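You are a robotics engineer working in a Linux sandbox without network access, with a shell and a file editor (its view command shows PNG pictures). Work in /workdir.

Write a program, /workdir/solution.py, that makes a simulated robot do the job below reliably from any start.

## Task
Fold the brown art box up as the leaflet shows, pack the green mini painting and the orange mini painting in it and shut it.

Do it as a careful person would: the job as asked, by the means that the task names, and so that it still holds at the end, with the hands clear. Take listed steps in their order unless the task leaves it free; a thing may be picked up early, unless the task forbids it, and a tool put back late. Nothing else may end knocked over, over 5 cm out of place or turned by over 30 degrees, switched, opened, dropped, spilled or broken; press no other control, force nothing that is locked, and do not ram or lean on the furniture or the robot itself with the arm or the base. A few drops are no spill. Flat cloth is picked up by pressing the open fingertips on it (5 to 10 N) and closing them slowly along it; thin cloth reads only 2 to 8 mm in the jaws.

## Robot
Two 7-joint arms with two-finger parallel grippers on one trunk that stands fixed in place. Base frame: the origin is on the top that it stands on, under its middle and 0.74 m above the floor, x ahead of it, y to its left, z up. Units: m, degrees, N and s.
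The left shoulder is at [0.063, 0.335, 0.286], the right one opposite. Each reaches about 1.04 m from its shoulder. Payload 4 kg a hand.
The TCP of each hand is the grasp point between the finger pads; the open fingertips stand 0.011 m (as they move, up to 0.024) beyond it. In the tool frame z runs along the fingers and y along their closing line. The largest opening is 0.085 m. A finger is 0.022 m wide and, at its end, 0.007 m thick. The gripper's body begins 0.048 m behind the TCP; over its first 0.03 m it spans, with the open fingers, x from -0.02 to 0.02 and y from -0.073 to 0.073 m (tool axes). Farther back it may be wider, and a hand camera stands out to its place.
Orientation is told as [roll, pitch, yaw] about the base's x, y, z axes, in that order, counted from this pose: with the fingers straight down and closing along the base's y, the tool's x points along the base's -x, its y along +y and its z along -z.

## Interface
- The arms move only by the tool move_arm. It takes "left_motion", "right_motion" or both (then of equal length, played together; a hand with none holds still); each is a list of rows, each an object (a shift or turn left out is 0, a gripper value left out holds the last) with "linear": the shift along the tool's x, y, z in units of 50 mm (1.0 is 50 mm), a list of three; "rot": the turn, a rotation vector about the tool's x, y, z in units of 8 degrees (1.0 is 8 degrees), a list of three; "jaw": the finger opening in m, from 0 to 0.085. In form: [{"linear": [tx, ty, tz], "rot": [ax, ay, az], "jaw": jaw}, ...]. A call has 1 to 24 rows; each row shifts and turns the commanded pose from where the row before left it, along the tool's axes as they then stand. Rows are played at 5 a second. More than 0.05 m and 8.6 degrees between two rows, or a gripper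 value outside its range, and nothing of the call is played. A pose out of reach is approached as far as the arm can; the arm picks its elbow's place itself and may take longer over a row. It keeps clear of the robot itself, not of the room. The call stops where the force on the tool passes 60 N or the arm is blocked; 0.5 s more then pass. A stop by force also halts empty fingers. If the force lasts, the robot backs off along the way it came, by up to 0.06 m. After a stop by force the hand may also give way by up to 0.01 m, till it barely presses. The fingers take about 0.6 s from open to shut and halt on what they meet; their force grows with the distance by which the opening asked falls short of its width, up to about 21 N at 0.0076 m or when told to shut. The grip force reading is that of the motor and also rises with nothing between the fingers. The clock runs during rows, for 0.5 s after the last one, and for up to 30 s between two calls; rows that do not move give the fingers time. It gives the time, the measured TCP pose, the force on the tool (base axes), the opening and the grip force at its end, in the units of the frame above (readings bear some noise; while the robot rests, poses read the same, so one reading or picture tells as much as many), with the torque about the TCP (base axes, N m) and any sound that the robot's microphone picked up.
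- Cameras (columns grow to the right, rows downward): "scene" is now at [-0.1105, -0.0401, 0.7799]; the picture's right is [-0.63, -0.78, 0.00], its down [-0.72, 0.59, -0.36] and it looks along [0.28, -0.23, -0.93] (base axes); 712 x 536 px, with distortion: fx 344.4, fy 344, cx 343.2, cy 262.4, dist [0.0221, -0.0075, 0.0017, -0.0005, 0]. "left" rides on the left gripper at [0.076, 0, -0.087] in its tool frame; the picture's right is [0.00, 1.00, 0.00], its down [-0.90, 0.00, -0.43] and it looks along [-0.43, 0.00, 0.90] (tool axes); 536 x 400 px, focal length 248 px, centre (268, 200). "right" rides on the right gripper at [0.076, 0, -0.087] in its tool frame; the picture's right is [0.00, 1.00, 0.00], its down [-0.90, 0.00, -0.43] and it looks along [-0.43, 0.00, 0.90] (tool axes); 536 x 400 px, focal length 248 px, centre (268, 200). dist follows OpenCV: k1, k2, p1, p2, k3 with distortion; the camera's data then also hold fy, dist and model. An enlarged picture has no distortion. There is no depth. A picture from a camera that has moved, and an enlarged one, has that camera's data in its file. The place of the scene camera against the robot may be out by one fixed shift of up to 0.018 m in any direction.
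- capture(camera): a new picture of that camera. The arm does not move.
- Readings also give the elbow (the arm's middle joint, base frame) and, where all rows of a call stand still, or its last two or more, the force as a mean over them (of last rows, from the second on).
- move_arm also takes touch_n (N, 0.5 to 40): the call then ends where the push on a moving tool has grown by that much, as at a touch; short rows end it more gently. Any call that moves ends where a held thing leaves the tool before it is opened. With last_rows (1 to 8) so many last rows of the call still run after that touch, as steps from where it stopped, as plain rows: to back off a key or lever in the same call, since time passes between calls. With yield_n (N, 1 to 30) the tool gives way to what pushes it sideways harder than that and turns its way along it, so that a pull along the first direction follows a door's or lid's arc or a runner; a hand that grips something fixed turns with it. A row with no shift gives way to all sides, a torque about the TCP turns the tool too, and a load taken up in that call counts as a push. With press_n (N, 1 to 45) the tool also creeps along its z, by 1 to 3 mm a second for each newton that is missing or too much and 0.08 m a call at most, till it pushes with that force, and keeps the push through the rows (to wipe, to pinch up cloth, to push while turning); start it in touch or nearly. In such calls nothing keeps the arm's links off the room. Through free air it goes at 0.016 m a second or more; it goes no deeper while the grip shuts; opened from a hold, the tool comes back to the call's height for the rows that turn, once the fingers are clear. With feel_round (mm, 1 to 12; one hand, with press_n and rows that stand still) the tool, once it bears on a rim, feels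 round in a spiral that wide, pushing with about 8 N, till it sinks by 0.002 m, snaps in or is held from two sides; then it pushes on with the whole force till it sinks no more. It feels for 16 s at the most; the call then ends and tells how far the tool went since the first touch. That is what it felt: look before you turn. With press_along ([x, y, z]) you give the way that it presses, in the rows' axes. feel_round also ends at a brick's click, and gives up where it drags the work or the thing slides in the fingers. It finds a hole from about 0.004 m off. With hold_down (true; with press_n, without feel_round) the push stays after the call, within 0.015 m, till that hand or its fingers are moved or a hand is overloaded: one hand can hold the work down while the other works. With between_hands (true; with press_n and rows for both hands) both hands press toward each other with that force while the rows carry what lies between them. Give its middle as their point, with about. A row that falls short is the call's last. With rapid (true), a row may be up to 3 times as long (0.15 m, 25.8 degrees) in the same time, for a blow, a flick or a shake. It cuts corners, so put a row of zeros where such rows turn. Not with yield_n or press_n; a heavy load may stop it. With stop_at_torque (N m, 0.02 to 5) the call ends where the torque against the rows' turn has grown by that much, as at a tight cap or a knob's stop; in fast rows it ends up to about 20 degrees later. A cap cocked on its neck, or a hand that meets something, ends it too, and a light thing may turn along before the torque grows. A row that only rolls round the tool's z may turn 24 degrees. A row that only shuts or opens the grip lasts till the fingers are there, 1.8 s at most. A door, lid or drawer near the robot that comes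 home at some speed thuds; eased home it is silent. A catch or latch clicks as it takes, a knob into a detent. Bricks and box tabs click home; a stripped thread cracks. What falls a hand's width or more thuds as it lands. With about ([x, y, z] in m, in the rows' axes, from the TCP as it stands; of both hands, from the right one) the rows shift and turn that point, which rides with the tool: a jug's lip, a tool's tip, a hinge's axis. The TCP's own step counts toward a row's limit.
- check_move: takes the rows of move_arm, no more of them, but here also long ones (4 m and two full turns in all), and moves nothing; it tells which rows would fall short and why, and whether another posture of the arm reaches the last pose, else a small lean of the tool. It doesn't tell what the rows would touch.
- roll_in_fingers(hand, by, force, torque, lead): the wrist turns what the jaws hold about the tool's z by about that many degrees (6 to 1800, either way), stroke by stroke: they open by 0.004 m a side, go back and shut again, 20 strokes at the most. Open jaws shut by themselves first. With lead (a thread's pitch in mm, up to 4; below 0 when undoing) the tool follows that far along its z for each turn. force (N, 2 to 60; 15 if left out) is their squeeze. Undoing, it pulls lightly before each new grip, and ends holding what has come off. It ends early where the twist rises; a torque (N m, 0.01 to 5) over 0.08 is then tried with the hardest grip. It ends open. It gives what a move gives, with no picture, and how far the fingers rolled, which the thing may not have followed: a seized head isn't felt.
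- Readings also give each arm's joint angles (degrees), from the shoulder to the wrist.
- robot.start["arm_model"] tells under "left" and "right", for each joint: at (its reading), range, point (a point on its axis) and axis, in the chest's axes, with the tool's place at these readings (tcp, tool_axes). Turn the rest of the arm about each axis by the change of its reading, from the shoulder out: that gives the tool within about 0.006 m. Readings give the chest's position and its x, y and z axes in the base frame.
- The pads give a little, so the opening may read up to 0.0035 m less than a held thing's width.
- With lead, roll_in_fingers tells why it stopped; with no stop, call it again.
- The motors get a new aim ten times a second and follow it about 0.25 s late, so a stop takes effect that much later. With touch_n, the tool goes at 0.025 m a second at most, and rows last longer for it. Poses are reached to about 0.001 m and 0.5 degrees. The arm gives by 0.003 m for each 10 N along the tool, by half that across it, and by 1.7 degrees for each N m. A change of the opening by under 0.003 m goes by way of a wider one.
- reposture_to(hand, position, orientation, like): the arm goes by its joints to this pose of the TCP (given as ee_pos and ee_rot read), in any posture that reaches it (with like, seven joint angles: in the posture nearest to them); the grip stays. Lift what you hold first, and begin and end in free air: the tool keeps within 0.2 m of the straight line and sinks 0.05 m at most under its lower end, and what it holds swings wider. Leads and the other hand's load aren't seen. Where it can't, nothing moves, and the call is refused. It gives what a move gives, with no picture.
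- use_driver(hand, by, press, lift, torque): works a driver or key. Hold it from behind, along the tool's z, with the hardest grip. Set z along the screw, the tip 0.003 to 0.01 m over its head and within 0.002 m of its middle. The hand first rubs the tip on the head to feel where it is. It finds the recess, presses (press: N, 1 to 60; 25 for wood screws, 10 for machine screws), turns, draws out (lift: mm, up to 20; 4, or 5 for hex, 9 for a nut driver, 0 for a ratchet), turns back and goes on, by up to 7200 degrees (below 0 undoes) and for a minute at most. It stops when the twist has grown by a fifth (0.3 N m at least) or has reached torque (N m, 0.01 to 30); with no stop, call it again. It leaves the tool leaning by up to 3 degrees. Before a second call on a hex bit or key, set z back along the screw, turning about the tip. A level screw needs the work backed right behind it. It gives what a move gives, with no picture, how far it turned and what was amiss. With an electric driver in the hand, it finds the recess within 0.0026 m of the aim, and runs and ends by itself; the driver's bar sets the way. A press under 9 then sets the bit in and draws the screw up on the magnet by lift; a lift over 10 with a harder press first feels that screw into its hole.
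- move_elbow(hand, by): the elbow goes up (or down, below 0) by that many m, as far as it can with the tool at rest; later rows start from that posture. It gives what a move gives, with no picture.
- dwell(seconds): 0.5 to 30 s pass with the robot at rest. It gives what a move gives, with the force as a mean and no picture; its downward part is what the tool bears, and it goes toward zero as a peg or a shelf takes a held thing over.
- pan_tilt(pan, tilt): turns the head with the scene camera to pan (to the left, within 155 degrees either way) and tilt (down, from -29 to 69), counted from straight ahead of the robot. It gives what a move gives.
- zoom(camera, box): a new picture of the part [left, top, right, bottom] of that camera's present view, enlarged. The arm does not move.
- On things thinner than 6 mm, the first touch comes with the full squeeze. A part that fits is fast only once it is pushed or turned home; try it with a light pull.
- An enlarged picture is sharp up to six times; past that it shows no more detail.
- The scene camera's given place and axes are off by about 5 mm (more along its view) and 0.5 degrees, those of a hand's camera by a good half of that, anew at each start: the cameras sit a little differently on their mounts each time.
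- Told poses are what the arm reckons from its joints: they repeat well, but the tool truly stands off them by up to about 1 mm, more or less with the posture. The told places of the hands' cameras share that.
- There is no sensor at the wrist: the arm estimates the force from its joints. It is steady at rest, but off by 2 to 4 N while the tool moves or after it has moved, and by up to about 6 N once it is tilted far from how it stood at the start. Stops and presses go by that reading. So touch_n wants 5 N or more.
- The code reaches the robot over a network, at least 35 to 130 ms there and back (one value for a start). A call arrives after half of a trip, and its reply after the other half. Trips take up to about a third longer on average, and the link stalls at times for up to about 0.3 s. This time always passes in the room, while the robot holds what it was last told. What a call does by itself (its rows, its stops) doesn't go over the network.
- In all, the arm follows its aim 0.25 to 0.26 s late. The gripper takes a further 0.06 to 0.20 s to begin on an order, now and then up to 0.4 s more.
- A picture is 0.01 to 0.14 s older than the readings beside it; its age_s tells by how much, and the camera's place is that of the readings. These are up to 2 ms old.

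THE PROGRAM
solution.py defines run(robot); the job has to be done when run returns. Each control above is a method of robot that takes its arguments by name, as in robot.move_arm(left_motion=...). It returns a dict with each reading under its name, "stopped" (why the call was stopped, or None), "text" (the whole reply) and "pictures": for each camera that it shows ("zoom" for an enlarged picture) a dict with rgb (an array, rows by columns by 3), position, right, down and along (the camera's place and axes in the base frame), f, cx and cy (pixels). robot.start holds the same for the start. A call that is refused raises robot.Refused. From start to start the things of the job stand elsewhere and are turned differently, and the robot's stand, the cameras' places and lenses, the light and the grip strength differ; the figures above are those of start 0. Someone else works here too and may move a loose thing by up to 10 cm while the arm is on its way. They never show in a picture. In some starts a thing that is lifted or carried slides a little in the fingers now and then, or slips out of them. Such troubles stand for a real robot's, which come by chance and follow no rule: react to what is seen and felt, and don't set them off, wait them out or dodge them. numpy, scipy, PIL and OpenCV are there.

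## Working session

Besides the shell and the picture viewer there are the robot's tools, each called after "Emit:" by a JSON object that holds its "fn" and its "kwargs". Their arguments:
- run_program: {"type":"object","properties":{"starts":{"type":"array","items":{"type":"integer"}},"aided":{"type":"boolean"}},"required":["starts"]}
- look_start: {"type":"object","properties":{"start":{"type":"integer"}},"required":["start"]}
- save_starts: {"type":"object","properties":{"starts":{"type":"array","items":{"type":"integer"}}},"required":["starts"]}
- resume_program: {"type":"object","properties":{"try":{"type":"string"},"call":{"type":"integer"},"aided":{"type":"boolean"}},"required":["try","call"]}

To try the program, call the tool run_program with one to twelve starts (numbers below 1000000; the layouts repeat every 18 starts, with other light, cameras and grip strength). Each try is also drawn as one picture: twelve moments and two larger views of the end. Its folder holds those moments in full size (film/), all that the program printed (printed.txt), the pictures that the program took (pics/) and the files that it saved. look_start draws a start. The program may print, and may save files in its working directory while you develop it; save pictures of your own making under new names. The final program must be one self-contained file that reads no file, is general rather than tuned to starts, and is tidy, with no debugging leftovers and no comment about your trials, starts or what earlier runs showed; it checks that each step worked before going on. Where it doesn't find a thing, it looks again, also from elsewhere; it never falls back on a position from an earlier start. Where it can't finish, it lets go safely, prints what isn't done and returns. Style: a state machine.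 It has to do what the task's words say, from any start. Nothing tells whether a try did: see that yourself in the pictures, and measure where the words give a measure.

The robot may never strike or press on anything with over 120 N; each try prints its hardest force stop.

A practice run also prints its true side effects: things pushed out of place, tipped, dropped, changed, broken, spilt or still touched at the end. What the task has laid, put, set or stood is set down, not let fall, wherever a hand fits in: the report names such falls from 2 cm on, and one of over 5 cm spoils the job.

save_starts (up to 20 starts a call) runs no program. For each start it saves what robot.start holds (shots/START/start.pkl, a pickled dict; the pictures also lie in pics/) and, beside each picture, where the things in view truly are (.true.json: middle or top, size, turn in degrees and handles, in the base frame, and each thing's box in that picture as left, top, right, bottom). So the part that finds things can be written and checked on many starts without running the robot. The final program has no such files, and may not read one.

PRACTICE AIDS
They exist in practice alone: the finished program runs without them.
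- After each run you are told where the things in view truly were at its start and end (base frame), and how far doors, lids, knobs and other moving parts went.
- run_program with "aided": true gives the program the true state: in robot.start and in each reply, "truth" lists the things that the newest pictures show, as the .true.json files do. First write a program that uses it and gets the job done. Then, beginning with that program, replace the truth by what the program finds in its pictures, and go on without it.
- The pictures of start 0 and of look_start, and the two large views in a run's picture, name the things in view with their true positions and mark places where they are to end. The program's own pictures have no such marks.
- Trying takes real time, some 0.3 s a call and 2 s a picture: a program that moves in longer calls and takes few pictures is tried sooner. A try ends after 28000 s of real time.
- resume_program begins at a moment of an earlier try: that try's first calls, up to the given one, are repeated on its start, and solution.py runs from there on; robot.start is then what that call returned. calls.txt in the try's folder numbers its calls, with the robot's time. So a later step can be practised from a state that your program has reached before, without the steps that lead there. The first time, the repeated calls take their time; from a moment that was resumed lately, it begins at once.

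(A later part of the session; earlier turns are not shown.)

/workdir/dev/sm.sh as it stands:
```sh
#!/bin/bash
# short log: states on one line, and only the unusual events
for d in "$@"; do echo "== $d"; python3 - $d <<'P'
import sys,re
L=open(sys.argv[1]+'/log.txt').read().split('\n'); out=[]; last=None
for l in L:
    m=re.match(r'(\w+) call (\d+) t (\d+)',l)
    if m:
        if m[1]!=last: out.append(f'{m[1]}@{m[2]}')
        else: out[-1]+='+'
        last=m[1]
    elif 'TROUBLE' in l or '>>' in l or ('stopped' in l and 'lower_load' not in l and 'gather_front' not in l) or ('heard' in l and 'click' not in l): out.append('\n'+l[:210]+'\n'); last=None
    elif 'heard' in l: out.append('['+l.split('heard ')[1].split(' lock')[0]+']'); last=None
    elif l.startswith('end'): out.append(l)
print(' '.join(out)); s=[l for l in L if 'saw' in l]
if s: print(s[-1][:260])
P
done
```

Emit:
{"fn": "run_program", "kwargs": {"starts": [19,32,33,36,37,38,44,50,51,54], "aided": true}}

```text
start 19: the program ran to its end; ended at 791 s after 391 calls; force stops 0; side effects: none; picture: runs/054_start19/film.png
truly, at the start (base frame, m): brown art box middle [0.227, -0.098, 0.002], turned 101.0 degrees; green mini painting middle [0.326, -0.299, 0.008], turned -102.0 degrees; brown art box inside top [0.225, -0.098, 0.003], turned 101.0 degrees; orange mini painting middle [0.331, 0.083, 0.008], turned -117.0 degrees; brown art box inner wall middle [0.362, -0.071, 0.002], turned to 0.0 degrees (shut 90.0, open 0.0); brown art box right front ear middle [0.296, 0.016, 0.002], turned to -0.0 degrees (shut 90.0, open 0.0); brown art box wall top middle [0.338, -0.076, 0.002], turned to -0.0 degrees (shut 90.0, open 0.0); brown art box front wall middle [0.313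, -0.081, 0.002], turned to -0.0 degrees (shut 90.0, open 0.0); brown art box right side middle [0.208, -0.001, 0.002], turned to 0.0 degrees (shut 90.0, open 0.0); brown art box left front ear middle [0.334, -0.177, 0.002], turned to -0.0 degrees (shut 90.0, open 0.0); brown art box left side middle [0.246, -0.194, 0.002], turned to 0.0 degrees (shut 90.0, open 0.0); brown art box right back ear middle [0.122, -0.019, 0.002], turned to 0.0 degrees (shut 90.0, open 0.0); brown art box back wall middle [0.14, -0.115, 0.002], turned to -0.0 degrees (shut 90.0, open 0.0); brown art box left back ear middle [0.16, -0.211, 0.002], turned to 0.0 degrees (shut 90.0, open 0.0); brown art box right lid wing middle [0.039, -0.045, 0.002], turned to 0.0 degrees (shut 90.0, open 0.0); brown art box lid middle [0.059, -0.131, 0.002], turned to -0.0 degrees (shut 90.0, open 0.0)
truly, at the end (base frame, m): brown art box middle [0.313, -0.114, 0.002], turned 90.0 degrees; green mini painting middle [0.309, -0.157, 0.011], turned -88.0 degrees; orange mini painting middle [0.31, -0.086, 0.011], turned -90.0 degrees; yellow t-shirt middle [0.244, 0.363, 0.022], its own corners (two of the hem, then the upper outer ends) [[0.294, 0.386, 0.003], [0.24, 0.357, 0.002], [0.212, 0.425, 0.001], [0.288, 0.248, 0.002]], the middle of its top edge [0.199, 0.328, 0.002], 22% lying open; brown art box left lid wing middle [0.249, -0.186, 0.094], turned to 88.5 degrees (shut 90.0, open 0.0)
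truly, parts that move: brown art box inner wall turns from 90 (shut) to 0 (open) degrees: 0 at the start, 0 to 112.3 on the way, 96.4 at the end; brown art box right front ear turns from 90 (shut) to 0 (open) degrees: -0 at the start, -31.1 to 152.4 on the way, 89.5 at the end; brown art box wall top turns from 90 (shut) to 0 (open) degrees: -0 at the start, -0 to 98.9 on the way, 82.6 at the end; brown art box front wall turns from 90 (shut) to 0 (open) degrees: -0 at the start, -0 to 90.7 on the way, 89.4 at the end; brown art box right side turns from 90 (shut) to 0 (open) degrees: 0 at the start, 0 to 147.4 on the way, 88.9 at the end; brown art box left front ear turns from 90 (shut) to 0 (open) degrees: -0 at the start, -41.1 to 155 on the way, 89.5 at the end; brown art box left side turns from 90 (shut) to 0 (open) degrees: 0 at the start, 0 to 149.7 on the way, 88.9 at the end; brown art box right back ear turns from 90 (shut) to 0 (open) degrees: 0 at the start, -31.1 to 152.2 on the way, 88.4 at the end
The box is folded, packed and shut.

start 32: the program ran to its end; ended at 869 s after 421 calls; force stops 0; side effects: none; picture: runs/054_start32/film.png
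truly, at the start (base frame, m): brown art box middle [0.289, -0.408, 0.002], turned 76.0 degrees; green mini painting middle [0.168, -0.586, 0.008], turned 142.0 degrees; brown art box inside top [0.287, -0.407, 0.003], turned 76.0 degrees; orange mini painting middle [0.298, -0.143, 0.008], turned 76.0 degrees; yellow t-shirt middle [0.294, 0.113, 0.022], its own corners (two of the hem, then the upper outer ends) [[0.344, 0.136, 0.003], [0.29, 0.107, 0.002], [0.262, 0.175, 0.001], [0.338, -0.002, 0.002]], the middle of its top edge [0.249, 0.078, 0.002], 22% lying open
truly, at the end (base frame, m): brown art box middle [0.363, -0.114, 0.002], turned 90.0 degrees; brown art box inside top [0.361, -0.114, 0.003], turned 90.0 degrees; yellow t-shirt middle [0.294, 0.113, 0.022], its own corners (two of the hem, then the upper outer ends) [[0.344, 0.136, 0.003], [0.29, 0.107, 0.002], [0.262, 0.175, 0.001], [0.338, -0.002, 0.002]], the middle of its top edge [0.249, 0.078, 0.002], 22% lying open; brown art box left side middle [0.363, -0.19, 0.023], turned to 89.1 degrees (shut 90.0, open 0.0); brown art box left lid wing middle [0.36, -0.186, 0.028], turned to 90.1 degrees (shut 90.0, open 0.0)
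truly, parts that move: brown art box left front ear turns from 90 (shut) to 0 (open) degrees: -0 at the start, -34.1 to 150.9 on the way, 89.5 at the end; brown art box inner wall turns from 90 (shut) to 0 (open) degrees: 0 at the start, 0 to 110.5 on the way, 96.7 at the end; brown art box wall top turns from 90 (shut) to 0 (open) degrees: -0 at the start, -0 to 98.7 on the way, 82.3 at the end; brown art box front wall turns from 90 (shut) to 0 (open) degrees: -0 at the start, -0 to 90.9 on the way, 89.4 at the end; brown art box left side turns from 90 (shut) to 0 (open) degrees: 0 at the start, 0 to 148.1 on the way, 89.1 at the end; brown art box right front ear turns from 90 (shut) to 0 (open) degrees: -0 at the start, -30.4 to 151.7 on the way, 89.5 at the end; brown art box left back ear turns from 90 (shut) to 0 (open) degrees: 0 at the start, -34.1 to 157.2 on the way, 89.5 at the end; brown art box right side turns from 90 (shut) to 0 (open) degrees: 0 at the start, 0 to 147.2 on the way, 89.1 at the end
Trouble in shut: injected
The box is folded, packed and shut.

start 33: the program ran to its end; ended at 1004 s after 475 calls; force stops 0; side effects: none; picture: runs/054_start33/film.png
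truly, at the start (base frame, m): brown art box middle [0.262, -0.5, 0.002], turned 73.0 degrees; green mini painting middle [0.131, -0.662, 0.008], turned -2.0 degrees; brown art box inside top [0.261, -0.5, 0.003], turned 73.0 degrees; orange mini painting middle [0.203, -0.21, 0.008], turned -63.0 degrees; yellow t-shirt middle [0.294, 0.013, 0.022], its own corners (two of the hem, then the upper outer ends) [[0.344, 0.036, 0.003], [0.29, 0.007, 0.002], [0.262, 0.075, 0.001], [0.338, -0.102, 0.002]], the middle of its top edge [0.249, -0.022, 0.002], 22% lying open; brown art box left back ear middle [0.15, -0.568, 0.002], turned to 0.0 degrees (shut 90.0, open 0.0); brown art box left side middle [0.233, -0.594, 0.002], turned to 0.0 degrees (shut 90.0, open 0.0); brown art box left lid wing middle [0.07, -0.533, 0.002], turned to 0.0 degrees (shut 90.0, open 0.0); brown art box left front ear middle [0.319, -0.621, 0.002], turned to -0.0 degrees (shut 90.0, open 0.0); box leaflet middle [-0.128, -0.475, 0.133], turned 90.0 degrees
truly, at the end (base frame, m): brown art box middle [0.442, -0.202, 0.002], turned 91.0 degrees; green mini painting middle [0.436, -0.245, 0.011], turned 92.0 degrees; brown art box inside top [0.44, -0.202, 0.003], turned 91.0 degrees; orange mini painting middle [0.433, -0.175, 0.011], turned -89.0 degrees; brown art box lid flap middle [0.39, -0.203, 0.162], turned to 58.6 degrees (shut 90.0, open 0.0); brown art box lid middle [0.362, -0.203, 0.096], turned to 49.8 degrees (shut 90.0, open 0.0); brown art box left lid wing middle [0.379, -0.276, 0.095], turned to 85.8 degrees (shut 90.0, open 0.0); brown art box right lid wing middle [0.377, -0.13, 0.095], turned to 86.3 degrees (shut 90.0, open 0.0); brown art box left back ear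 middle [0.379, -0.256, 0.024], turned to 89.3 degrees (shut 90.0, open 0.0); brown art box back wall middle [0.362, -0.203, 0.019], turned to 52.1 degrees (shut 90.0, open 0.0); brown art box right back ear middle [0.376, -0.15, 0.024], turned to 85.8 degrees (shut 90.0, open 0.0); brown art box wall top middle [0.505, -0.202, 0.045], turned to 81.1 degrees (shut 90.0, open 0.0); brown art box left side middle [0.443, -0.279, 0.023], turned to 88.6 degrees (shut 90.0, open 0.0); brown art box right side middle [0.441, -0.125, 0.023], turned to 88.6 degrees (shut 90.0, open 0.0); brown art box inner wall middle [0.502, -0.202, 0.024], turned to 97.8 degrees (shut 90.0, open 0.0); brown art box front wall middle [0.509, -0.201, 0.023], turned to 89.4 degrees (shut 90.0, open 0.0)
truly, parts that move: brown art box left back ear turns from 90 (shut) to 0 (open) degrees: 0 at the start, -26.7 to 156.6 on the way, 89.3 at the end; brown art box left side turns from 90 (shut) to 0 (open) degrees: 0 at the start, 0 to 145.7 on the way, 88.6 at the end; brown art box left lid wing turns from 90 (shut) to 0 (open) degrees: 0 at the start, 0 to 153 on the way, 85.8 at the end; brown art box left front ear turns from 90 (shut) to 0 (open) degrees: -0 at the start, -26.8 to 155.2 on the way, 89.5 at the end; brown art box inner wall turns from 90 (shut) to 0 (open) degrees: 0 at the start, 0 to 117.3 on the way, 97.8 at the end; brown art box wall top turns from 90 (shut) to 0 (open) degrees: -0 at the start, -0 to 98 on the way, 81.1 at the end; brown art box front wall turns from 90 (shut) to 0 (open) degrees: -0 at the start, -0 to 90.9 on the way, 89.4 at the end; brown art box right front ear turns from 90 (shut) to 0 (open) degrees: -0 at the start, -28.9 to 159.3 on the way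, 89.5 at the end
Trouble in place_blank: the orange painting is not between the fingers
Trouble in shut: the lid did not go down
Trouble in check_shut: the box was not found
Trouble in check_shut: the box was not found
stopped at None

start 36: the program ran to its end; ended at 874 s after 437 calls; force stops 0; side effects: none; picture: runs/054_start36/film.png
truly, at the start (base frame, m): brown art box middle [0.232, -0.256, 0.002], turned 114.0 degrees; green mini painting middle [0.256, -0.433, 0.008], turned 68.0 degrees; brown art box inside top [0.23, -0.257, 0.003], turned 114.0 degrees; orange mini painting middle [0.205, -0.031, 0.008], turned 145.0 degrees; brown art box right front ear middle [0.275, -0.13, 0.002], turned to -0.0 degrees (shut 90.0, open 0.0); brown art box inner wall middle [0.358, -0.201, 0.002], turned to 0.0 degrees (shut 90.0, open 0.0); brown art box wall top middle [0.336, -0.21, 0.002], turned to -0.0 degrees (shut 90.0, open 0.0); brown art box front wall middle [0.313, -0.22, 0.002], turned to -0.0 degrees (shut 90.0, open 0.0); brown art box right side middle [0.192, -0.166, 0.002], turned to 0.0 degrees (shut 90.0, open 0.0); brown art box left front ear middle [0.354, -0.309, 0.002], turned to -0.0 degrees (shut 90.0, open 0.0); yellow t-shirt middle [0.244, 0.263, 0.022], its own corners (two of the hem, then the upper outer ends) [[0.294, 0.286, 0.003], [0.24, 0.257, 0.002], [0.212, 0.325, 0.001], [0.288, 0.148, 0.002]], the middle of its top edge [0.199, 0.228, 0.002], 22% lying open; brown art box right back ear middle [0.112, -0.202, 0.002], turned to 0.0 degrees (shut 90.0, open 0.0); brown art box left side middle [0.272, -0.346, 0.002], turned to 0.0 degrees (shut 90.0, open 0.0); brown art box back wall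 middle [0.151, -0.292, 0.002], turned to -0.0 degrees (shut 90.0, open 0.0); brown art box left back ear middle [0.191, -0.381, 0.002], turned to 0.0 degrees (shut 90.0, open 0.0)
truly, at the end (base frame, m): brown art box middle [0.308, -0.12, 0.002], turned 95.0 degrees; green mini painting middle [0.306, -0.164, 0.011], turned 96.0 degrees; brown art box inside top [0.306, -0.12, 0.003], turned 95.0 degrees; orange mini painting middle [0.302, -0.09, 0.011], turned 94.0 degrees; yellow t-shirt middle [0.244, 0.263, 0.022], its own corners (two of the hem, then the upper outer ends) [[0.294, 0.286, 0.003], [0.24, 0.257, 0.002], [0.212, 0.325, 0.001], [0.288, 0.148, 0.002]], the middle of its top edge [0.199, 0.228, 0.002], 22% lying open; brown art box left side middle [0.315, -0.197, 0.023], turned to 88.7 degrees (shut 90.0, open 0.0); brown art box left lid wing middle [0.205, -0.202, 0.096], turned to 88.3 degrees (shut 90.0, open 0.0)
truly, parts that move: brown art box right front ear turns from 90 (shut) to 0 (open) degrees: -0 at the start, -50.1 to 153 on the way, 89.5 at the end; brown art box inner wall turns from 90 (shut) to 0 (open) degrees: 0 at the start, 0 to 111.6 on the way, 96.4 at the end; brown art box wall top turns from 90 (shut) to 0 (open) degrees: -0 at the start, -0 to 98.6 on the way, 82.6 at the end; brown art box front wall turns from 90 (shut) to 0 (open) degrees: -0 at the start, -0 to 90.7 on the way, 89.4 at the end; brown art box right side turns from 90 (shut) to 0 (open) degrees: 0 at the start, 0 to 152.1 on the way, 89.1 at the end; brown art box left front ear turns from 90 (shut) to 0 (open) degrees: -0 at the start, -36.7 to 152.5 on the way, 89.5 at the end; brown art box right back ear turns from 90 (shut) to 0 (open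) degrees: 0 at the start, -50 to 152.3 on the way, 88.1 at the end; brown art box left side turns from 90 (shut) to 0 (open) degrees: 0 at the start, 0 to 148.7 on the way, 88.7 at the end
Trouble in shut: injected
Trouble in shut: the front wall was not felt under the fingers
stopped at None

start 37: the program ran to its end; ended at 811 s after 410 calls; force stops 0; side effects: none; picture: runs/054_start37/film.png
truly, at the start (base frame, m): brown art box middle [0.227, -0.098, 0.002], turned 101.0 degrees; green mini painting middle [0.326, -0.299, 0.008], turned -102.0 degrees; brown art box inside top [0.225, -0.098, 0.003], turned 101.0 degrees; orange mini painting middle [0.331, 0.083, 0.008], turned -117.0 degrees; brown art box inner wall middle [0.362, -0.071, 0.002], turned to 0.0 degrees (shut 90.0, open 0.0); brown art box wall top middle [0.338, -0.076, 0.002], turned to -0.0 degrees (shut 90.0, open 0.0); brown art box right front ear middle [0.296, 0.016, 0.002], turned to -0.0 degrees (shut 90.0, open 0.0); brown art box front wall middle [0.313, -0.081, 0.002], turned to -0.0 degrees (shut 90.0, open 0.0); brown art box right side middle [0.208, -0.001, 0.002], turned to 0.0 degrees (shut 90.0, open 0.0); brown art box left front ear middle [0.334, -0.177, 0.002], turned to -0.0 degrees (shut 90.0, open 0.0); brown art box left side middle [0.246, -0.194, 0.002], turned to 0.0 degrees (shut 90.0, open 0.0); brown art box right back ear middle [0.122, -0.019, 0.002], turned to 0.0 degrees (shut 90.0, open 0.0); brown art box back wall middle [0.14, -0.115, 0.002], turned to -0.0 degrees (shut 90.0, open 0.0); brown art box left back ear middle [0.16, -0.211, 0.002], turned to 0.0 degrees (shut 90.0, open 0.0); brown art box right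 lid wing middle [0.039, -0.045, 0.002], turned to 0.0 degrees (shut 90.0, open 0.0); brown art box lid middle [0.059, -0.131, 0.002], turned to -0.0 degrees (shut 90.0, open 0.0)
truly, at the end (base frame, m): brown art box middle [0.313, -0.117, 0.002], turned 90.0 degrees; brown art box inside top [0.312, -0.117, 0.003], turned 90.0 degrees; orange mini painting middle [0.309, -0.086, 0.011], turned -90.0 degrees; yellow t-shirt middle [0.244, 0.363, 0.022], its own corners (two of the hem, then the upper outer ends) [[0.294, 0.386, 0.003], [0.24, 0.357, 0.002], [0.212, 0.425, 0.001], [0.288, 0.248, 0.002]], the middle of its top edge [0.199, 0.328, 0.002], 22% lying open
truly, parts that move: brown art box inner wall turns from 90 (shut) to 0 (open) degrees: 0 at the start, 0 to 111 on the way, 97.6 at the end; brown art box wall top turns from 90 (shut) to 0 (open) degrees: -0 at the start, -0 to 98.9 on the way, 81.4 at the end; brown art box right front ear turns from 90 (shut) to 0 (open) degrees: -0 at the start, -41.4 to 150 on the way, 89.5 at the end; brown art box front wall turns from 90 (shut) to 0 (open) degrees: -0 at the start, -0 to 90.8 on the way, 89.4 at the end; brown art box right side turns from 90 (shut) to 0 (open) degrees: 0 at the start, -0.1 to 149.8 on the way, 89.2 at the end; brown art box left front ear turns from 90 (shut) to 0 (open) degrees: -0 at the start, -37.1 to 154.8 on the way, 89.5 at the end; brown art box left side turns from 90 (shut) to 0 (open) degrees: 0 at the start, 0 to 148.7 on the way, 89.2 at the end; brown art box right back ear turns from 90 (shut) to 0 (open) degrees: 0 at the start, -41.4 to 154.7 on the way, 89.4 at the end
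Trouble in place_blank: the orange painting is not between the fingers
Trouble in shut: injected
The box is folded, packed and shut.

start 38: the program ran to its end; ended at 815 s after 397 calls; force stops 0; side effects: none; picture: runs/054_start38/film.png
truly, at the start (base frame, m): brown art box middle [0.233, -0.123, 0.002], turned 120.0 degrees; green mini painting middle [0.259, -0.344, 0.008], turned 53.0 degrees; brown art box inside top [0.231, -0.124, 0.003], turned 120.0 degrees; orange mini painting middle [0.178, 0.122, 0.008], turned 95.0 degrees; brown art box inner wall middle [0.351, -0.054, 0.002], turned to 0.0 degrees (shut 90.0, open 0.0); brown art box wall top middle [0.33, -0.066, 0.002], turned to -0.0 degrees (shut 90.0, open 0.0); brown art box left front ear middle [0.36, -0.162, 0.002], turned to -0.0 degrees (shut 90.0, open 0.0); brown art box front wall middle [0.309, -0.079, 0.002], turned to -0.0 degrees (shut 90.0, open 0.0); brown art box right front ear middle [0.261, 0.007, 0.002], turned to -0.0 degrees (shut 90.0, open 0.0)
truly, at the end (base frame, m): brown art box middle [0.314, -0.112, 0.002], turned 90.0 degrees; brown art box inside top [0.312, -0.112, 0.003], turned 90.0 degrees; orange mini painting middle [0.31, -0.082, 0.011], turned 89.0 degrees; yellow t-shirt middle [0.244, 0.363, 0.022], its own corners (two of the hem, then the upper outer ends) [[0.294, 0.386, 0.003], [0.24, 0.357, 0.002], [0.212, 0.425, 0.001], [0.288, 0.248, 0.002]], the middle of its top edge [0.199, 0.328, 0.002], 22% lying open
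truly, parts that move: brown art box inner wall turns from 90 (shut) to 0 (open) degrees: 0 at the start, 0 to 109.9 on the way, 95.6 at the end; brown art box wall top turns from 90 (shut) to 0 (open) degrees: -0 at the start, -0 to 99 on the way, 83.4 at the end; brown art box left front ear turns from 90 (shut) to 0 (open) degrees: -0 at the start, -49.7 to 151.3 on the way, 89.5 at the end; brown art box front wall turns from 90 (shut) to 0 (open) degrees: -0 at the start, -0 to 90.7 on the way, 89.3 at the end; brown art box right front ear turns from 90 (shut) to 0 (open) degrees: -0 at the start, -35.3 to 151.3 on the way, 89.5 at the end; brown art box left side turns from 90 (shut) to 0 (open) degrees: 0 at the start, 0 to 152 on the way, 89.2 at the end; brown art box back wall turns from 90 (shut) to 0 (open) degrees: -0 at the start, -0.2 to 90.6 on the way, 87.1 at the end; brown art box left back ear turns from 90 (shut) to 0 (open) degrees: 0 at the start, -49.6 to 156.2 on the way, 89.4 at the end
Trouble in shut: injected
The box is folded, packed and shut.

start 44: the program ran to its end; ended at 147 s after 44 calls; force stops 0; side effects: none; picture: runs/054_start44/film.png
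truly, at the start (base frame, m): brown art box middle [0.279, -0.41, 0.002], turned 82.0 degrees; green mini painting middle [0.151, -0.579, 0.008], turned -110.0 degrees; brown art box inside top [0.277, -0.41, 0.003], turned 82.0 degrees; orange mini painting middle [0.245, -0.082, 0.008], turned 76.0 degrees; brown art box left lid wing middle [0.095, -0.474, 0.002], turned to 0.0 degrees (shut 90.0, open 0.0); brown art box left back ear middle [0.179, -0.496, 0.002], turned to 0.0 degrees (shut 90.0, open 0.0); yellow t-shirt middle [0.294, 0.113, 0.022], its own corners (two of the hem, then the upper outer ends) [[0.344, 0.136, 0.003], [0.29, 0.107, 0.002], [0.262, 0.175, 0.001], [0.338, -0.002, 0.002]], the middle of its top edge [0.249, 0.078, 0.002], 22% lying open; brown art box left side middle [0.266, -0.507, 0.002], turned to 0.0 degrees (shut 90.0, open 0.0); box leaflet middle [-0.128, -0.375, 0.133], turned 90.0 degrees; brown art box lid middle [0.109, -0.387, 0.002], turned to -0.0 degrees (shut 90.0, open 0.0); brown art box right front ear middle [0.382, -0.325, 0.002], turned to -0.0 degrees (shut 90.0, open 0.0); brown art box lid flap middle [0.031, -0.377, 0.002], turned to 0.0 degrees (shut 90.0, open 0.0); brown art box back wall middle [0.191, -0.398, 0.002], turned to -0.0 degrees (shut 90.0, open 0.0)
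truly, at the end (base frame, m): brown art box middle [0.279, -0.41, 0.002], turned 82.0 degrees; green mini painting middle [0.151, -0.579, 0.008], turned -110.0 degrees; brown art box inside top [0.277, -0.41, 0.003], turned 82.0 degrees; orange mini painting middle [0.245, -0.082, 0.008], turned 76.0 degrees; brown art box left front ear middle [0.356, -0.519, 0.002], turned to -0.0 degrees (shut 90.0, open 0.0); brown art box inner wall middle [0.415, -0.428, 0.002], turned to 0.0 degrees (shut 90.0, open 0.0); brown art box wall top middle [0.391, -0.425, 0.002], turned to -0.0 degrees (shut 90.0, open 0.0); brown art box front wall middle [0.367, -0.422, 0.002], turned to -0.0 degrees (shut 90.0, open 0.0); brown art box left side middle [0.266, -0.507, 0.002], turned to 0.0 degrees (shut 90.0, open 0.0); brown art box right front ear middle [0.382, -0.325, 0.002], turned to -0.0 degrees (shut 90.0, open 0.0); brown art box left back ear middle [0.179, -0.496, 0.002], turned to 0.0 degrees (shut 90.0, open 0.0); yellow t-shirt middle [0.294, 0.113, 0.022], its own corners (two of the hem, then the upper outer ends) [[0.344, 0.136, 0.003], [0.29, 0.107, 0.002], [0.262, 0.175, 0.001], [0.338, -0.002, 0.002]], the middle of its top edge [0.249, 0.078, 0.002], 22% lying open; brown art box right side middle [0.292, -0.313, 0.002], turned to 0.0 degrees (shut 90.0, open 0.0); brown art box back wall middle [0.191, -0.398, 0.002], turned to -0.0 degrees (shut 90.0, open 0.0); brown art box right back ear middle [0.205, -0.301, 0.002], turned to 0.0 degrees (shut 90.0, open 0.0); brown art box left lid wing middle [0.095, -0.474, 0.002], turned to 0.0 degrees (shut 90.0, open 0.0)
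truly, parts that move: brown art box left lid wing turns from 90 (shut) to 0 (open) degrees: 0 at the start, 0 to 0 on the way, 0 at the end; brown art box left back ear turns from 90 (shut) to 0 (open) degrees: 0 at the start, 0 to 0 on the way, 0 at the end; brown art box left side turns from 90 (shut) to 0 (open) degrees: 0 at the start, 0 to 0 on the way, 0 at the end; brown art box lid turns from 90 (shut) to 0 (open) degrees: -0 at the start, -0 to -0 on the way, -0 at the end; brown art box right front ear turns from 90 (shut) to 0 (open) degrees: -0 at the start, -0 to -0 on the way, -0 at the end; brown art box lid flap turns from 90 (shut) to 0 (open) degrees: 0 at the start, 0 to 0 on the way, 0 at the end; brown art box back wall turns from 90 (shut) to 0 (open) degrees: -0 at the start, -0 to -0 on the way, -0 at the end; brown art box left front ear turns from 90 (shut) to 0 (open) degrees: -0 at the start, -0 to -0 on the way, -0 at the end
Trouble in place_blank: the orange painting cannot be moved out of the way
Trouble in place_blank: the orange painting cannot be moved out of the way
Trouble in place_blank: the orange painting cannot be moved out of the way
Trouble in place_blank: the orange painting cannot be moved out of the way
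stopped at None

start 50: the program ran to its end; ended at 668 s after 379 calls; force stops 0; side effects: art box is still touched; art box inner is still touched; picture: runs/054_start50/film.png
truly, at the start (base frame, m): brown art box middle [0.289, -0.408, 0.002], turned 76.0 degrees; green mini painting middle [0.168, -0.586, 0.008], turned 142.0 degrees; brown art box inside top [0.287, -0.407, 0.003], turned 76.0 degrees; orange mini painting middle [0.298, -0.143, 0.008], turned 76.0 degrees; yellow t-shirt middle [0.294, 0.113, 0.022], its own corners (two of the hem, then the upper outer ends) [[0.344, 0.136, 0.003], [0.29, 0.107, 0.002], [0.262, 0.175, 0.001], [0.338, -0.002, 0.002]], the middle of its top edge [0.249, 0.078, 0.002], 22% lying open; brown art box left back ear middle [0.18, -0.481, 0.002], turned to 0.0 degrees (shut 90.0, open 0.0)
truly, at the end (base frame, m): brown art box middle [0.385, -0.211, 0.001], turned 92.0 degrees; green mini painting middle [0.168, -0.586, 0.008], turned 142.0 degrees; brown art box inside top [0.384, -0.211, 0.003], turned 92.0 degrees; orange mini painting middle [0.288, -0.607, 0.008], turned 76.0 degrees; brown art box inner wall middle [0.459, -0.208, 0.043], turned to 83.3 degrees (shut 90.0, open 0.0); brown art box wall top middle [0.48, -0.207, 0.038], turned to 41.6 degrees (shut 90.0, open 0.0); brown art box back wall middle [0.297, -0.215, 0.002], turned to 0.3 degrees (shut 90.0, open 0.0); brown art box right back ear middle [0.319, -0.162, 0.023], turned to 88.0 degrees (shut 90.0, open 0.0); brown art box left back ear middle [0.325, -0.266, 0.023], turned to 91.2 degrees (shut 90.0, open 0.0); brown art box front wall middle [0.466, -0.208, 0.018], turned to 49.4 degrees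 (shut 90.0, open 0.0); brown art box right front ear middle [0.448, -0.159, 0.023], turned to 87.2 degrees (shut 90.0, open 0.0); brown art box left front ear middle [0.452, -0.258, 0.023], turned to 87.2 degrees (shut 90.0, open 0.0); brown art box right side middle [0.382, -0.135, 0.023], turned to 90.3 degrees (shut 90.0, open 0.0); brown art box left side middle [0.389, -0.288, 0.023], turned to 90.3 degrees (shut 90.0, open 0.0); brown art box lid middle [0.214, -0.219, 0.002], turned to -0.1 degrees (shut 90.0, open 0.0); brown art box right lid wing middle [0.208, -0.131, 0.002], turned to 0.1 degrees (shut 90.0, open 0.0)
truly, parts that move: brown art box left back ear turns from 90 (shut) to 0 (open) degrees: 0 at the start, -42.7 to 157.6 on the way, 91.2 at the end; brown art box left front ear turns from 90 (shut) to 0 (open) degrees: -0 at the start, -42.8 to 150.7 on the way, 87.2 at the end; brown art box inner wall turns from 90 (shut) to 0 (open) degrees: 0 at the start, 0 to 120 on the way, 83.3 at the end; brown art box wall top turns from 90 (shut) to 0 (open) degrees: -0 at the start, -0 to 98.8 on the way, 41.6 at the end; brown art box front wall turns from 90 (shut) to 0 (open) degrees: -0 at the start, -0 to 90.7 on the way, 49.4 at the end; brown art box left side turns from 90 (shut) to 0 (open) degrees: 0 at the start, -0.1 to 150.2 on the way, 90.3 at the end; brown art box right front ear turns from 90 (shut) to 0 (open) degrees: -0 at the start, -30.4 to 154.4 on the way, 87.2 at the end; brown art box right side turns from 90 (shut) to 0 (open) degrees: 0 at the start, 0 to 147.2 on the way, 90.3 at the end
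Trouble in lock_front: the front wall was not felt between the fingers
stopped at None

start 51: the program ran to its end; ended at 1003 s after 468 calls; force stops 0; side effects: none; picture: runs/054_start51/film.png
truly, at the start (base frame, m): brown art box middle [0.262, -0.5, 0.002], turned 73.0 degrees; green mini painting middle [0.131, -0.662, 0.008], turned -2.0 degrees; brown art box inside top [0.261, -0.5, 0.003], turned 73.0 degrees; orange mini painting middle [0.203, -0.21, 0.008], turned -63.0 degrees; yellow t-shirt middle [0.294, 0.013, 0.022], its own corners (two of the hem, then the upper outer ends) [[0.344, 0.036, 0.003], [0.29, 0.007, 0.002], [0.262, 0.075, 0.001], [0.338, -0.102, 0.002]], the middle of its top edge [0.249, -0.022, 0.002], 22% lying open; brown art box left back ear middle [0.15, -0.568, 0.002], turned to 0.0 degrees (shut 90.0, open 0.0); brown art box left lid wing middle [0.07, -0.533, 0.002], turned to 0.0 degrees (shut 90.0, open 0.0); box leaflet middle [-0.128, -0.475, 0.133], turned 90.0 degrees; brown art box left side middle [0.233, -0.594, 0.002], turned to 0.0 degrees (shut 90.0, open 0.0); brown art box lid middle [0.099, -0.449, 0.002], turned to -0.0 degrees (shut 90.0, open 0.0); brown art box back wall middle [0.178, -0.474, 0.002], turned to -0.0 degrees (shut 90.0, open 0.0); brown art box lid flap middle [0.024, -0.426, 0.002], turned to 0.0 degrees (shut 90.0, open 0.0); brown art box left front ear middle [0.319, -0.621, 0.002], turned to -0.0 degrees (shut 90.0, open 0.0)
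truly, at the end (base frame, m): brown art box middle [0.443, -0.201, 0.002], turned 91.0 degrees; green mini painting middle [0.436, -0.242, 0.011], turned 92.0 degrees; brown art box inside top [0.441, -0.201, 0.003], turned 91.0 degrees; orange mini painting middle [0.436, -0.171, 0.011], turned -88.0 degrees; brown art box lid flap middle [0.392, -0.202, 0.162], turned to 57.6 degrees (shut 90.0, open 0.0); brown art box lid middle [0.363, -0.202, 0.096], turned to 50.0 degrees (shut 90.0, open 0.0); brown art box left lid wing middle [0.38, -0.275, 0.095], turned to 88.7 degrees (shut 90.0, open 0.0); brown art box right lid wing middle [0.378, -0.13, 0.095], turned to 89.2 degrees (shut 90.0, open 0.0); brown art box left back ear middle [0.382, -0.255, 0.023], turned to 92.1 degrees (shut 90.0, open 0.0); brown art box back wall middle [0.363, -0.202, 0.019], turned to 52.1 degrees (shut 90.0, open 0.0); brown art box right back ear middle [0.378, -0.15, 0.023], turned to 87.1 degrees (shut 90.0, open 0.0); brown art box wall top middle [0.507, -0.2, 0.045], turned to 82.7 degrees (shut 90.0, open 0.0); brown art box left side middle [0.444, -0.278, 0.023], turned to 88.7 degrees (shut 90.0, open 0.0); brown art box right side middle [0.442, -0.124, 0.023], turned to 88.7 degrees (shut 90.0, open 0.0); brown art box inner wall middle [0.503, -0.2, 0.024], turned to 96.3 degrees (shut 90.0, open 0.0); brown art box front wall middle [0.51, -0.2, 0.023], turned to 89.4 degrees (shut 90.0, open 0.0)
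truly, parts that move: brown art box left back ear turns from 90 (shut) to 0 (open) degrees: 0 at the start, -29.3 to 158.6 on the way, 92.1 at the end; brown art box left lid wing turns from 90 (shut) to 0 (open) degrees: 0 at the start, 0 to 153.5 on the way, 88.7 at the end; brown art box left side turns from 90 (shut) to 0 (open) degrees: 0 at the start, -0.1 to 147 on the way, 88.7 at the end; brown art box lid turns from 90 (shut) to 0 (open) degrees: -0 at the start, -0.5 to 84.8 on the way, 50 at the end; brown art box back wall turns from 90 (shut) to 0 (open) degrees: -0 at the start, -1.7 to 90.6 on the way, 52.1 at the end; brown art box lid flap turns from 90 (shut) to 0 (open) degrees: 0 at the start, 0 to 100.2 on the way, 57.6 at the end; brown art box left front ear turns from 90 (shut) to 0 (open) degrees: -0 at the start, -29.4 to 152.2 on the way, 89.5 at the end; brown art box inner wall turns from 90 (shut) to 0 (open) degrees: 0 at the start, 0 to 113.6 on the way, 96.3 at the end
Trouble in shut: the lid did not go down
Trouble in check_shut: the box was not found
Trouble in check_shut: the box was not found
Trouble in check_shut: the box was not found
stopped at None

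start 54: the program ran to its end; ended at 1046 s after 498 calls; force stops 0; side effects: none; picture: runs/054_start54/film.png
truly, at the start (base frame, m): brown art box middle [0.232, -0.256, 0.002], turned 114.0 degrees; green mini painting middle [0.256, -0.433, 0.008], turned 68.0 degrees; brown art box inside top [0.23, -0.257, 0.003], turned 114.0 degrees; orange mini painting middle [0.205, -0.031, 0.008], turned 145.0 degrees; brown art box right front ear middle [0.275, -0.13, 0.002], turned to -0.0 degrees (shut 90.0, open 0.0); brown art box inner wall middle [0.358, -0.201, 0.002], turned to 0.0 degrees (shut 90.0, open 0.0); brown art box wall top middle [0.336, -0.21, 0.002], turned to -0.0 degrees (shut 90.0, open 0.0); brown art box front wall middle [0.313, -0.22, 0.002], turned to -0.0 degrees (shut 90.0, open 0.0); brown art box right side middle [0.192, -0.166, 0.002], turned to 0.0 degrees (shut 90.0, open 0.0); brown art box left side middle [0.272, -0.346, 0.002], turned to 0.0 degrees (shut 90.0, open 0.0); brown art box left front ear middle [0.354, -0.309, 0.002], turned to -0.0 degrees (shut 90.0, open 0.0); brown art box left back ear middle [0.191, -0.381, 0.002], turned to 0.0 degrees (shut 90.0, open 0.0)
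truly, at the end (base frame, m): brown art box middle [0.397, -0.105, 0.002], turned 88.0 degrees; green mini painting middle [0.388, -0.147, 0.011], turned 90.0 degrees; brown art box inside top [0.395, -0.105, 0.003], turned 88.0 degrees; orange mini painting middle [0.39, -0.076, 0.011], turned 89.0 degrees; brown art box lid flap middle [0.344, -0.104, 0.162], turned to 57.3 degrees (shut 90.0, open 0.0); brown art box lid middle [0.316, -0.103, 0.096], turned to 49.7 degrees (shut 90.0, open 0.0); brown art box left lid wing middle [0.33, -0.176, 0.095], turned to 88.8 degrees (shut 90.0, open 0.0); brown art box right lid wing middle [0.334, -0.031, 0.095], turned to 89.2 degrees (shut 90.0, open 0.0); brown art box left back ear middle [0.332, -0.156, 0.023], turned to 90.3 degrees (shut 90.0, open 0.0); brown art box back wall middle [0.317, -0.103, 0.019], turned to 51.8 degrees (shut 90.0, open 0.0); brown art box right back ear middle [0.335, -0.051, 0.023], turned to 88.7 degrees (shut 90.0, open 0.0); brown art box wall top middle [0.46, -0.107, 0.045], turned to 84.8 degrees (shut 90.0, open 0.0); brown art box left side middle [0.395, -0.182, 0.023], turned to 88.9 degrees (shut 90.0, open 0.0); brown art box right side middle [0.399, -0.028, 0.023], turned to 88.8 degrees (shut 90.0, open 0.0); brown art box inner wall middle [0.456, -0.107, 0.024], turned to 94.2 degrees (shut 90.0, open 0.0); brown art box front wall middle [0.464, -0.107, 0.023], turned to 89.3 degrees (shut 90.0, open 0.0)
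truly, parts that move: brown art box right front ear turns from 90 (shut) to 0 (open) degrees: -0 at the start, -34.3 to 153.8 on the way, 89.5 at the end; brown art box inner wall turns from 90 (shut) to 0 (open) degrees: 0 at the start, 0 to 109.3 on the way, 94.2 at the end; brown art box wall top turns from 90 (shut) to 0 (open) degrees: -0 at the start, -0 to 98.8 on the way, 84.8 at the end; brown art box front wall turns from 90 (shut) to 0 (open) degrees: -0 at the start, -0 to 90.7 on the way, 89.3 at the end; brown art box right side turns from 90 (shut) to 0 (open) degrees: 0 at the start, -0.1 to 148.1 on the way, 88.8 at the end; brown art box left side turns from 90 (shut) to 0 (open) degrees: 0 at the start, 0 to 150.1 on the way, 88.9 at the end; brown art box left front ear turns from 90 (shut) to 0 (open) degrees: -0 at the start, -42.7 to 154.1 on the way, 89.5 at the end; brown art box left back ear turns from 90 (shut) to 0 (open) degrees: 0 at the start, -42.7 to 157.7 on the way, 90.3 at the end
Trouble in pack: a move stopped: stopped in row 7 (left hand): the held thing left the tool; the commanded pose is now the measured one
Trouble in shut: the lid did not go down
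Trouble in check_shut: the box was not found
Trouble in check_shut: the box was not found
stopped at None
```

```bash
cd /workdir && dev/sm.sh runs/054_* | grep -v "^ $" | grep -v "force on the tool changed" | cut -c1-330; grep -h INJECT runs/054_*/log.txt | tr '\n' ' '
```

```text
== runs/054_start19
survey@0 place_blank@9++++ calibrate_left@47 raise_sides@58+++++ tuck_ears@112++++ lock_front@148+ [click, click] lock_front@206 move_forward@211+ crease_flap@221 crease_wings@237++++ move_inward@279 raise_back@282+ move_back@310+ pack@322+++ shut@366 check_shut@384 end t 791
   saw 312.1,-117.7,-0.3 lid=87 | true fw=89 iw=96 rfe=90 rlw=88 rs=89 l=51 lf=35 lbe=88 lfe=90 llw=91 ls=89 wt=83 box 313,-114,0 t0 g(309,-157,11,2,t0) o(310,-86,11,0,t0)
== runs/054_start32
survey@0 place_blank@11+++++++ calibrate_left@69 raise_sides@80++++ tuck_ears@118 
   stopped stopped in row 19 (right hand): the held thing left the tool; the commanded pose is now th tuck_ears:1343>fold_ears:851>_move:1629
 tuck_ears@133+++ lock_front@155+ [click, click] lock_front@210 move_forward@214+ crease_flap@226 crease_wings@242++++ move_inward@285+ raise_back@298+ move_back@319+ pack@330+++ shut@373 
   TROUBLE Trouble('injected')
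 shut@389 check_shut@412 end t 869
   saw 363.0,-116.1,0.6 lid=87 | true bw=89 fw=89 iw=97 rfe=90 rlw=90 rs=89 l=92 lf=88 lfe=90 llw=91 wt=82 box 363,-114,0 t0 g(362,-157,11,2,t0) o(358,-86,11,1,t0)
== runs/054_start33
survey@0 place_blank@12 
   TROUBLE Trouble('the orange painting is not between the fingers')
 place_blank@29+++++++ calibrate_left@85 raise_sides@96++++ tuck_ears@134++ 
   stopped stopped in row 3 (left hand): the held thing left the tool; the commanded pose is now the  tuck_ears:1343>fold_ears:853>_move:1629
 tuck_ears@167+ lock_front@172+ [click, click] lock_front@233 move_forward@237+ crease_flap@247 crease_wings@263++++ move_inward@305+ raise_back@318+ move_back@340+ pack@351+++ shut@393 
   TROUBLE Trouble('the lid did not go down')
 shut@416 check_shut@438 
   TROUBLE Trouble('the box was not found')
 check_shut@454 
   TROUBLE Trouble('the box was not found')
 check_shut@467 
   TROUBLE Trouble('the box was not found')
 end t 1004
   saw 384.9,-208.0,-0.2 | true bw=52 fw=89 iw=98 rbe=89 rlw=89 rs=89 l=50 lf=47 lbe=86 llw=91 ls=89 wt=81 box 385,-207,0 t0 g(384,-248,11,1,t0) o(381,-179,11,0,t0)
== runs/054_start36
survey@0 place_blank@8+++++++++ calibrate_left@88 raise_sides@97++++ tuck_ears@135 
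   stopped stopped in row 3 (right hand): the held thing left the tool; the commanded pose is now the tuck_ears:1343>fold_ears:853>_move:1629
 tuck_ears@151+++ lock_front@174+ [click, click] lock_front@230 move_forward@234+ crease_flap@244 crease_wings@260++++ move_inward@301 raise_back@303+ move_back@327+ pack@339+++ shut@388 
   TROUBLE Trouble('injected')
 shut@405 move_back@407+ pack@419 shut@421 
   TROUBLE Trouble('the front wall was not felt under the fingers')
 shut@437 end t 874
   saw 314.7,-110.7,-0.6 | true fw=89 iw=96 rfe=90 rlw=88 rs=89 l=24 lf=58 lbe=88 lfe=90 llw=92 ls=89 wt=83 box 314,-113,0 t0 g(308,-157,11,0,t0) o(310,-83,11,-1,t0)
== runs/054_start37
survey@0 place_blank@8 
   TROUBLE Trouble('the orange painting is not between the fingers')
 place_blank@26+++ calibrate_left@48 raise_sides@61+++++ tuck_ears@117++++ lock_front@157+ [click, click] lock_front@214 move_forward@219+ crease_flap@229 crease_wings@245++++ move_inward@287 raise_back@289+ move_back@310+ pack@320+++ shut@363 
   TROUBLE Trouble('injected')
 shut@379 check_shut@402 end t 811
   saw 312.4,-114.5,0.3 lid=87 | true bw=88 fw=89 iw=98 rbe=91 rlw=90 l=93 lf=87 lbe=89 lfe=90 llw=93 ls=89 wt=81 box 313,-117,0 t0 g(309,-156,11,1,t0) o(309,-86,11,0,t0)
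== runs/054_start38
survey@0 place_blank@8+++++++ calibrate_left@52 raise_sides@61++++ tuck_ears@99++++ lock_front@139+ [click, click] lock_front@193 move_forward@197+ crease_flap@207 crease_wings@223++++ move_inward@265 raise_back@267+ move_back@290+ pack@303+++ shut@346 
   TROUBLE Trouble('injected')
 shut@368 check_shut@390 end t 815
   saw 314.7,-109.7,-0.2 lid=87 | true bw=87 fw=89 iw=96 rfe=90 rlw=89 l=93 lf=86 lbe=89 lfe=90 llw=91 ls=89 wt=83 box 314,-112,0 t0 g(311,-150,11,1,t0) o(310,-82,11,-1,t0)
== runs/054_start44
survey@0 place_blank@12 
   TROUBLE Trouble('the orange painting cannot be moved out of the way')
 place_blank@20 
   TROUBLE Trouble('the orange painting cannot be moved out of the way')
 place_blank@27 
   TROUBLE Trouble('the orange painting cannot be moved out of the way')
 place_blank@34 
   TROUBLE Trouble('the orange painting cannot be moved out of the way')
 place_blank@41 
   TROUBLE Trouble('the orange painting cannot be moved out of the way')
 end t 147
   saw 279.6,-410.2,-7.9 | true  box 279,-410,-8 t0 g(151,-579,8,-20,t0) o(245,-82,8,-14,t0)
== runs/054_start50
survey@0 place_blank@11++++++++ calibrate_left@74 raise_sides@85++++ tuck_ears@124++++ lock_front@161+ 
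   TROUBLE Trouble('the front wall was not felt between the fingers')
 lock_front@215++++ end t 668
   saw 385.8,-209.3,2.0 front wall=47 | true fw=49 iw=71 rbe=91 rfe=87 rs=87 lbe=88 lfe=88 ls=86 wt=36 box 385,-209,2 t0 g(168,-586,8,52,t0) o(288,-607,8,-14,t0)
== runs/054_start51
survey@0 place_blank@13+++++++ calibrate_left@70 raise_sides@80++++ tuck_ears@118++++ lock_front@155+ [click, click] lock_front@212 move_forward@216+ crease_flap@226 crease_wings@242++++ move_inward@284+ raise_back@297+ move_back@319+ pack@331+++ shut@374 
   TROUBLE Trouble('the lid did not go down')
 shut@397 check_shut@420 
   TROUBLE Trouble('the box was not found')
 check_shut@436 
   TROUBLE Trouble('the box was not found')
 check_shut@449 
   TROUBLE Trouble('the box was not found')
 check_shut@461 
   TROUBLE Trouble('the box was not found')
 end t 1003
   saw 385.4,-205.3,0.4 | true bw=52 fw=89 iw=96 rlw=90 rs=89 l=50 lf=46 lbe=87 lfe=90 llw=91 ls=89 wt=83 box 385,-205,0 t0 g(380,-245,11,2,t0) o(381,-175,11,1,t0)
== runs/054_start54
survey@0 place_blank@8++++++++++ calibrate_left@97 raise_sides@107++++ tuck_ears@145++++ lock_front@183+ [click, click] lock_front@238 move_forward@243+ crease_flap@253 crease_wings@269++++ move_inward@313 raise_back@315+ move_back@339+ pack@351++ 
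   stopped stopped in row 7 (left hand): the held thing left the tool; the commanded pose is now the  pack:1445>carry:1587>carry:1138>_move:1629
   TROUBLE Trouble('a move stopped: stopped in row 7 (left hand): the held thing left the tool; the commanded pose is now the measured one')
 pack@391++ shut@418 
   TROUBLE Trouble('the lid did not go down')
 shut@440 check_shut@461 
   TROUBLE Trouble('the box was not found')
 check_shut@477 
   TROUBLE Trouble('the box was not found')
 check_shut@490 
   TROUBLE Trouble('the box was not found')
 end t 1046
   saw 341.0,-107.5,0.3 | true bw=52 fw=89 iw=94 rbe=89 rlw=90 rs=89 l=50 lf=46 lbe=89 llw=92 ls=89 wt=85 box 339,-108,0 t0 g(334,-150,11,2,t0) o(335,-78,11,0,t0)
   INJECT mode 4    INJECT mode 0    INJECT mode 5    INJECT mode 1    INJECT mode 0    INJECT mode 3    INJECT mode 4    INJECT mode 4 
```

```bash
cd /workdir && cat runs/054_start44/log.txt | cut -c1-700 | head -12; echo; sed -n '/lock_front/,$p' runs/054_start50/log.txt | cut -c1-260
```

```text
survey call 0 t 0
   edges 457.0 -658.0 {'tray': (379.0, -185.0) mm, 0.0 degrees, 'lid': (422.0, -160.0) mm, 0.0 degrees, 'back': (422.0, -115.0) mm, 0.0 degrees, 'pack': (364.0, -115.0) mm, 0.0 degrees} {'green': (150.0, -578.0) mm, -22.0 degrees, 'orange': (245.0, -81.8) mm, -14.0 degrees} {'scene': array([ 8.2, -2.9,  2.1,  0. ,  0. ,  0. ]), 'left': array([0., 0., 0., 0., 0., 0.]), 'right': array([-3. , -1.3, -2.7, -0.1,  0.1,  0.2])}
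place_blank call 12 t 22
   saw 279.7,-410.4,-7.8 | true  box 279,-410,-8 t0 g(151,-579,8,-20,t0) o(245,-82,8,-14,t0)
   TROUBLE Trouble('the orange painting cannot be moved out of the way')
place_blank call 20 t 56
   saw 279.6,-410.1,-7.8 | true  box 279,-410,-8 t0 g(151,-579,8,-20,t0) o(245,-82,8,-14,t0)
   TROUBLE Trouble('the orange painting cannot be moved out of the way')
place_blank call 27 t 84
   saw 279.5,-410.2,-7.8 | true  box 279,-410,-8 t0 g(151,-579,8,-20,t0) o(245,-82,8,-14,t0)
   TROUBLE Trouble('the orange painting cannot be moved out of the way')
place_blank call 34 t 111

lock_front call 161 t 344
   saw 383.6,-199.1,1.4 front wall=0 | true rbe=92 rfe=88 rs=87 lbe=88 lfe=90 ls=86 box 382,-198,1 t0 g(168,-586,8,52,t0) o(288,-607,8,-14,t0)
lock_front call 174 t 375
   saw 382.0,-201.6,1.5 front wall=52 | true fw=51 iw=2 rbe=92 rfe=88 rs=87 lbe=88 lfe=89 ls=86 wt=55 box 381,-201,2 t0 g(168,-586,8,52,t0) o(288,-607,8,-14,t0)
   TROUBLE Trouble('the front wall was not felt between the fingers')
lock_front call 215 t 442
   saw 383.3,-203.9,1.8 front wall=48 | true fw=51 iw=65 rbe=91 rfe=88 rs=87 lbe=88 lfe=89 ls=86 wt=27 box 383,-204,2 t0 g(168,-586,8,52,t0) o(288,-607,8,-14,t0)
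lock_front call 255 t 496
   saw 383.6,-205.6,1.8 front wall=47 | true fw=49 iw=70 rbe=91 rfe=88 rs=87 lbe=88 lfe=89 ls=86 wt=36 box 383,-205,2 t0 g(168,-586,8,52,t0) o(288,-607,8,-14,t0)
lock_front call 295 t 552
   saw 383.8,-207.5,2.0 front wall=47 | true fw=50 iw=71 rbe=91 rfe=87 rs=87 lbe=88 lfe=88 ls=86 wt=36 box 383,-207,2 t0 g(168,-586,8,52,t0) o(288,-607,8,-14,t0)
lock_front call 337 t 610
   saw 385.8,-209.3,2.0 front wall=47 | true fw=49 iw=71 rbe=91 rfe=87 rs=87 lbe=88 lfe=88 ls=86 wt=36 box 385,-209,2 t0 g(168,-586,8,52,t0) o(288,-607,8,-14,t0)
   stopped stopped in row 3 (right hand): the held thing left the tool; the commanded pose is now the lock_front:1359>gather_front:890>_move:1629
lock_front call 379 t 668
end t 668
```

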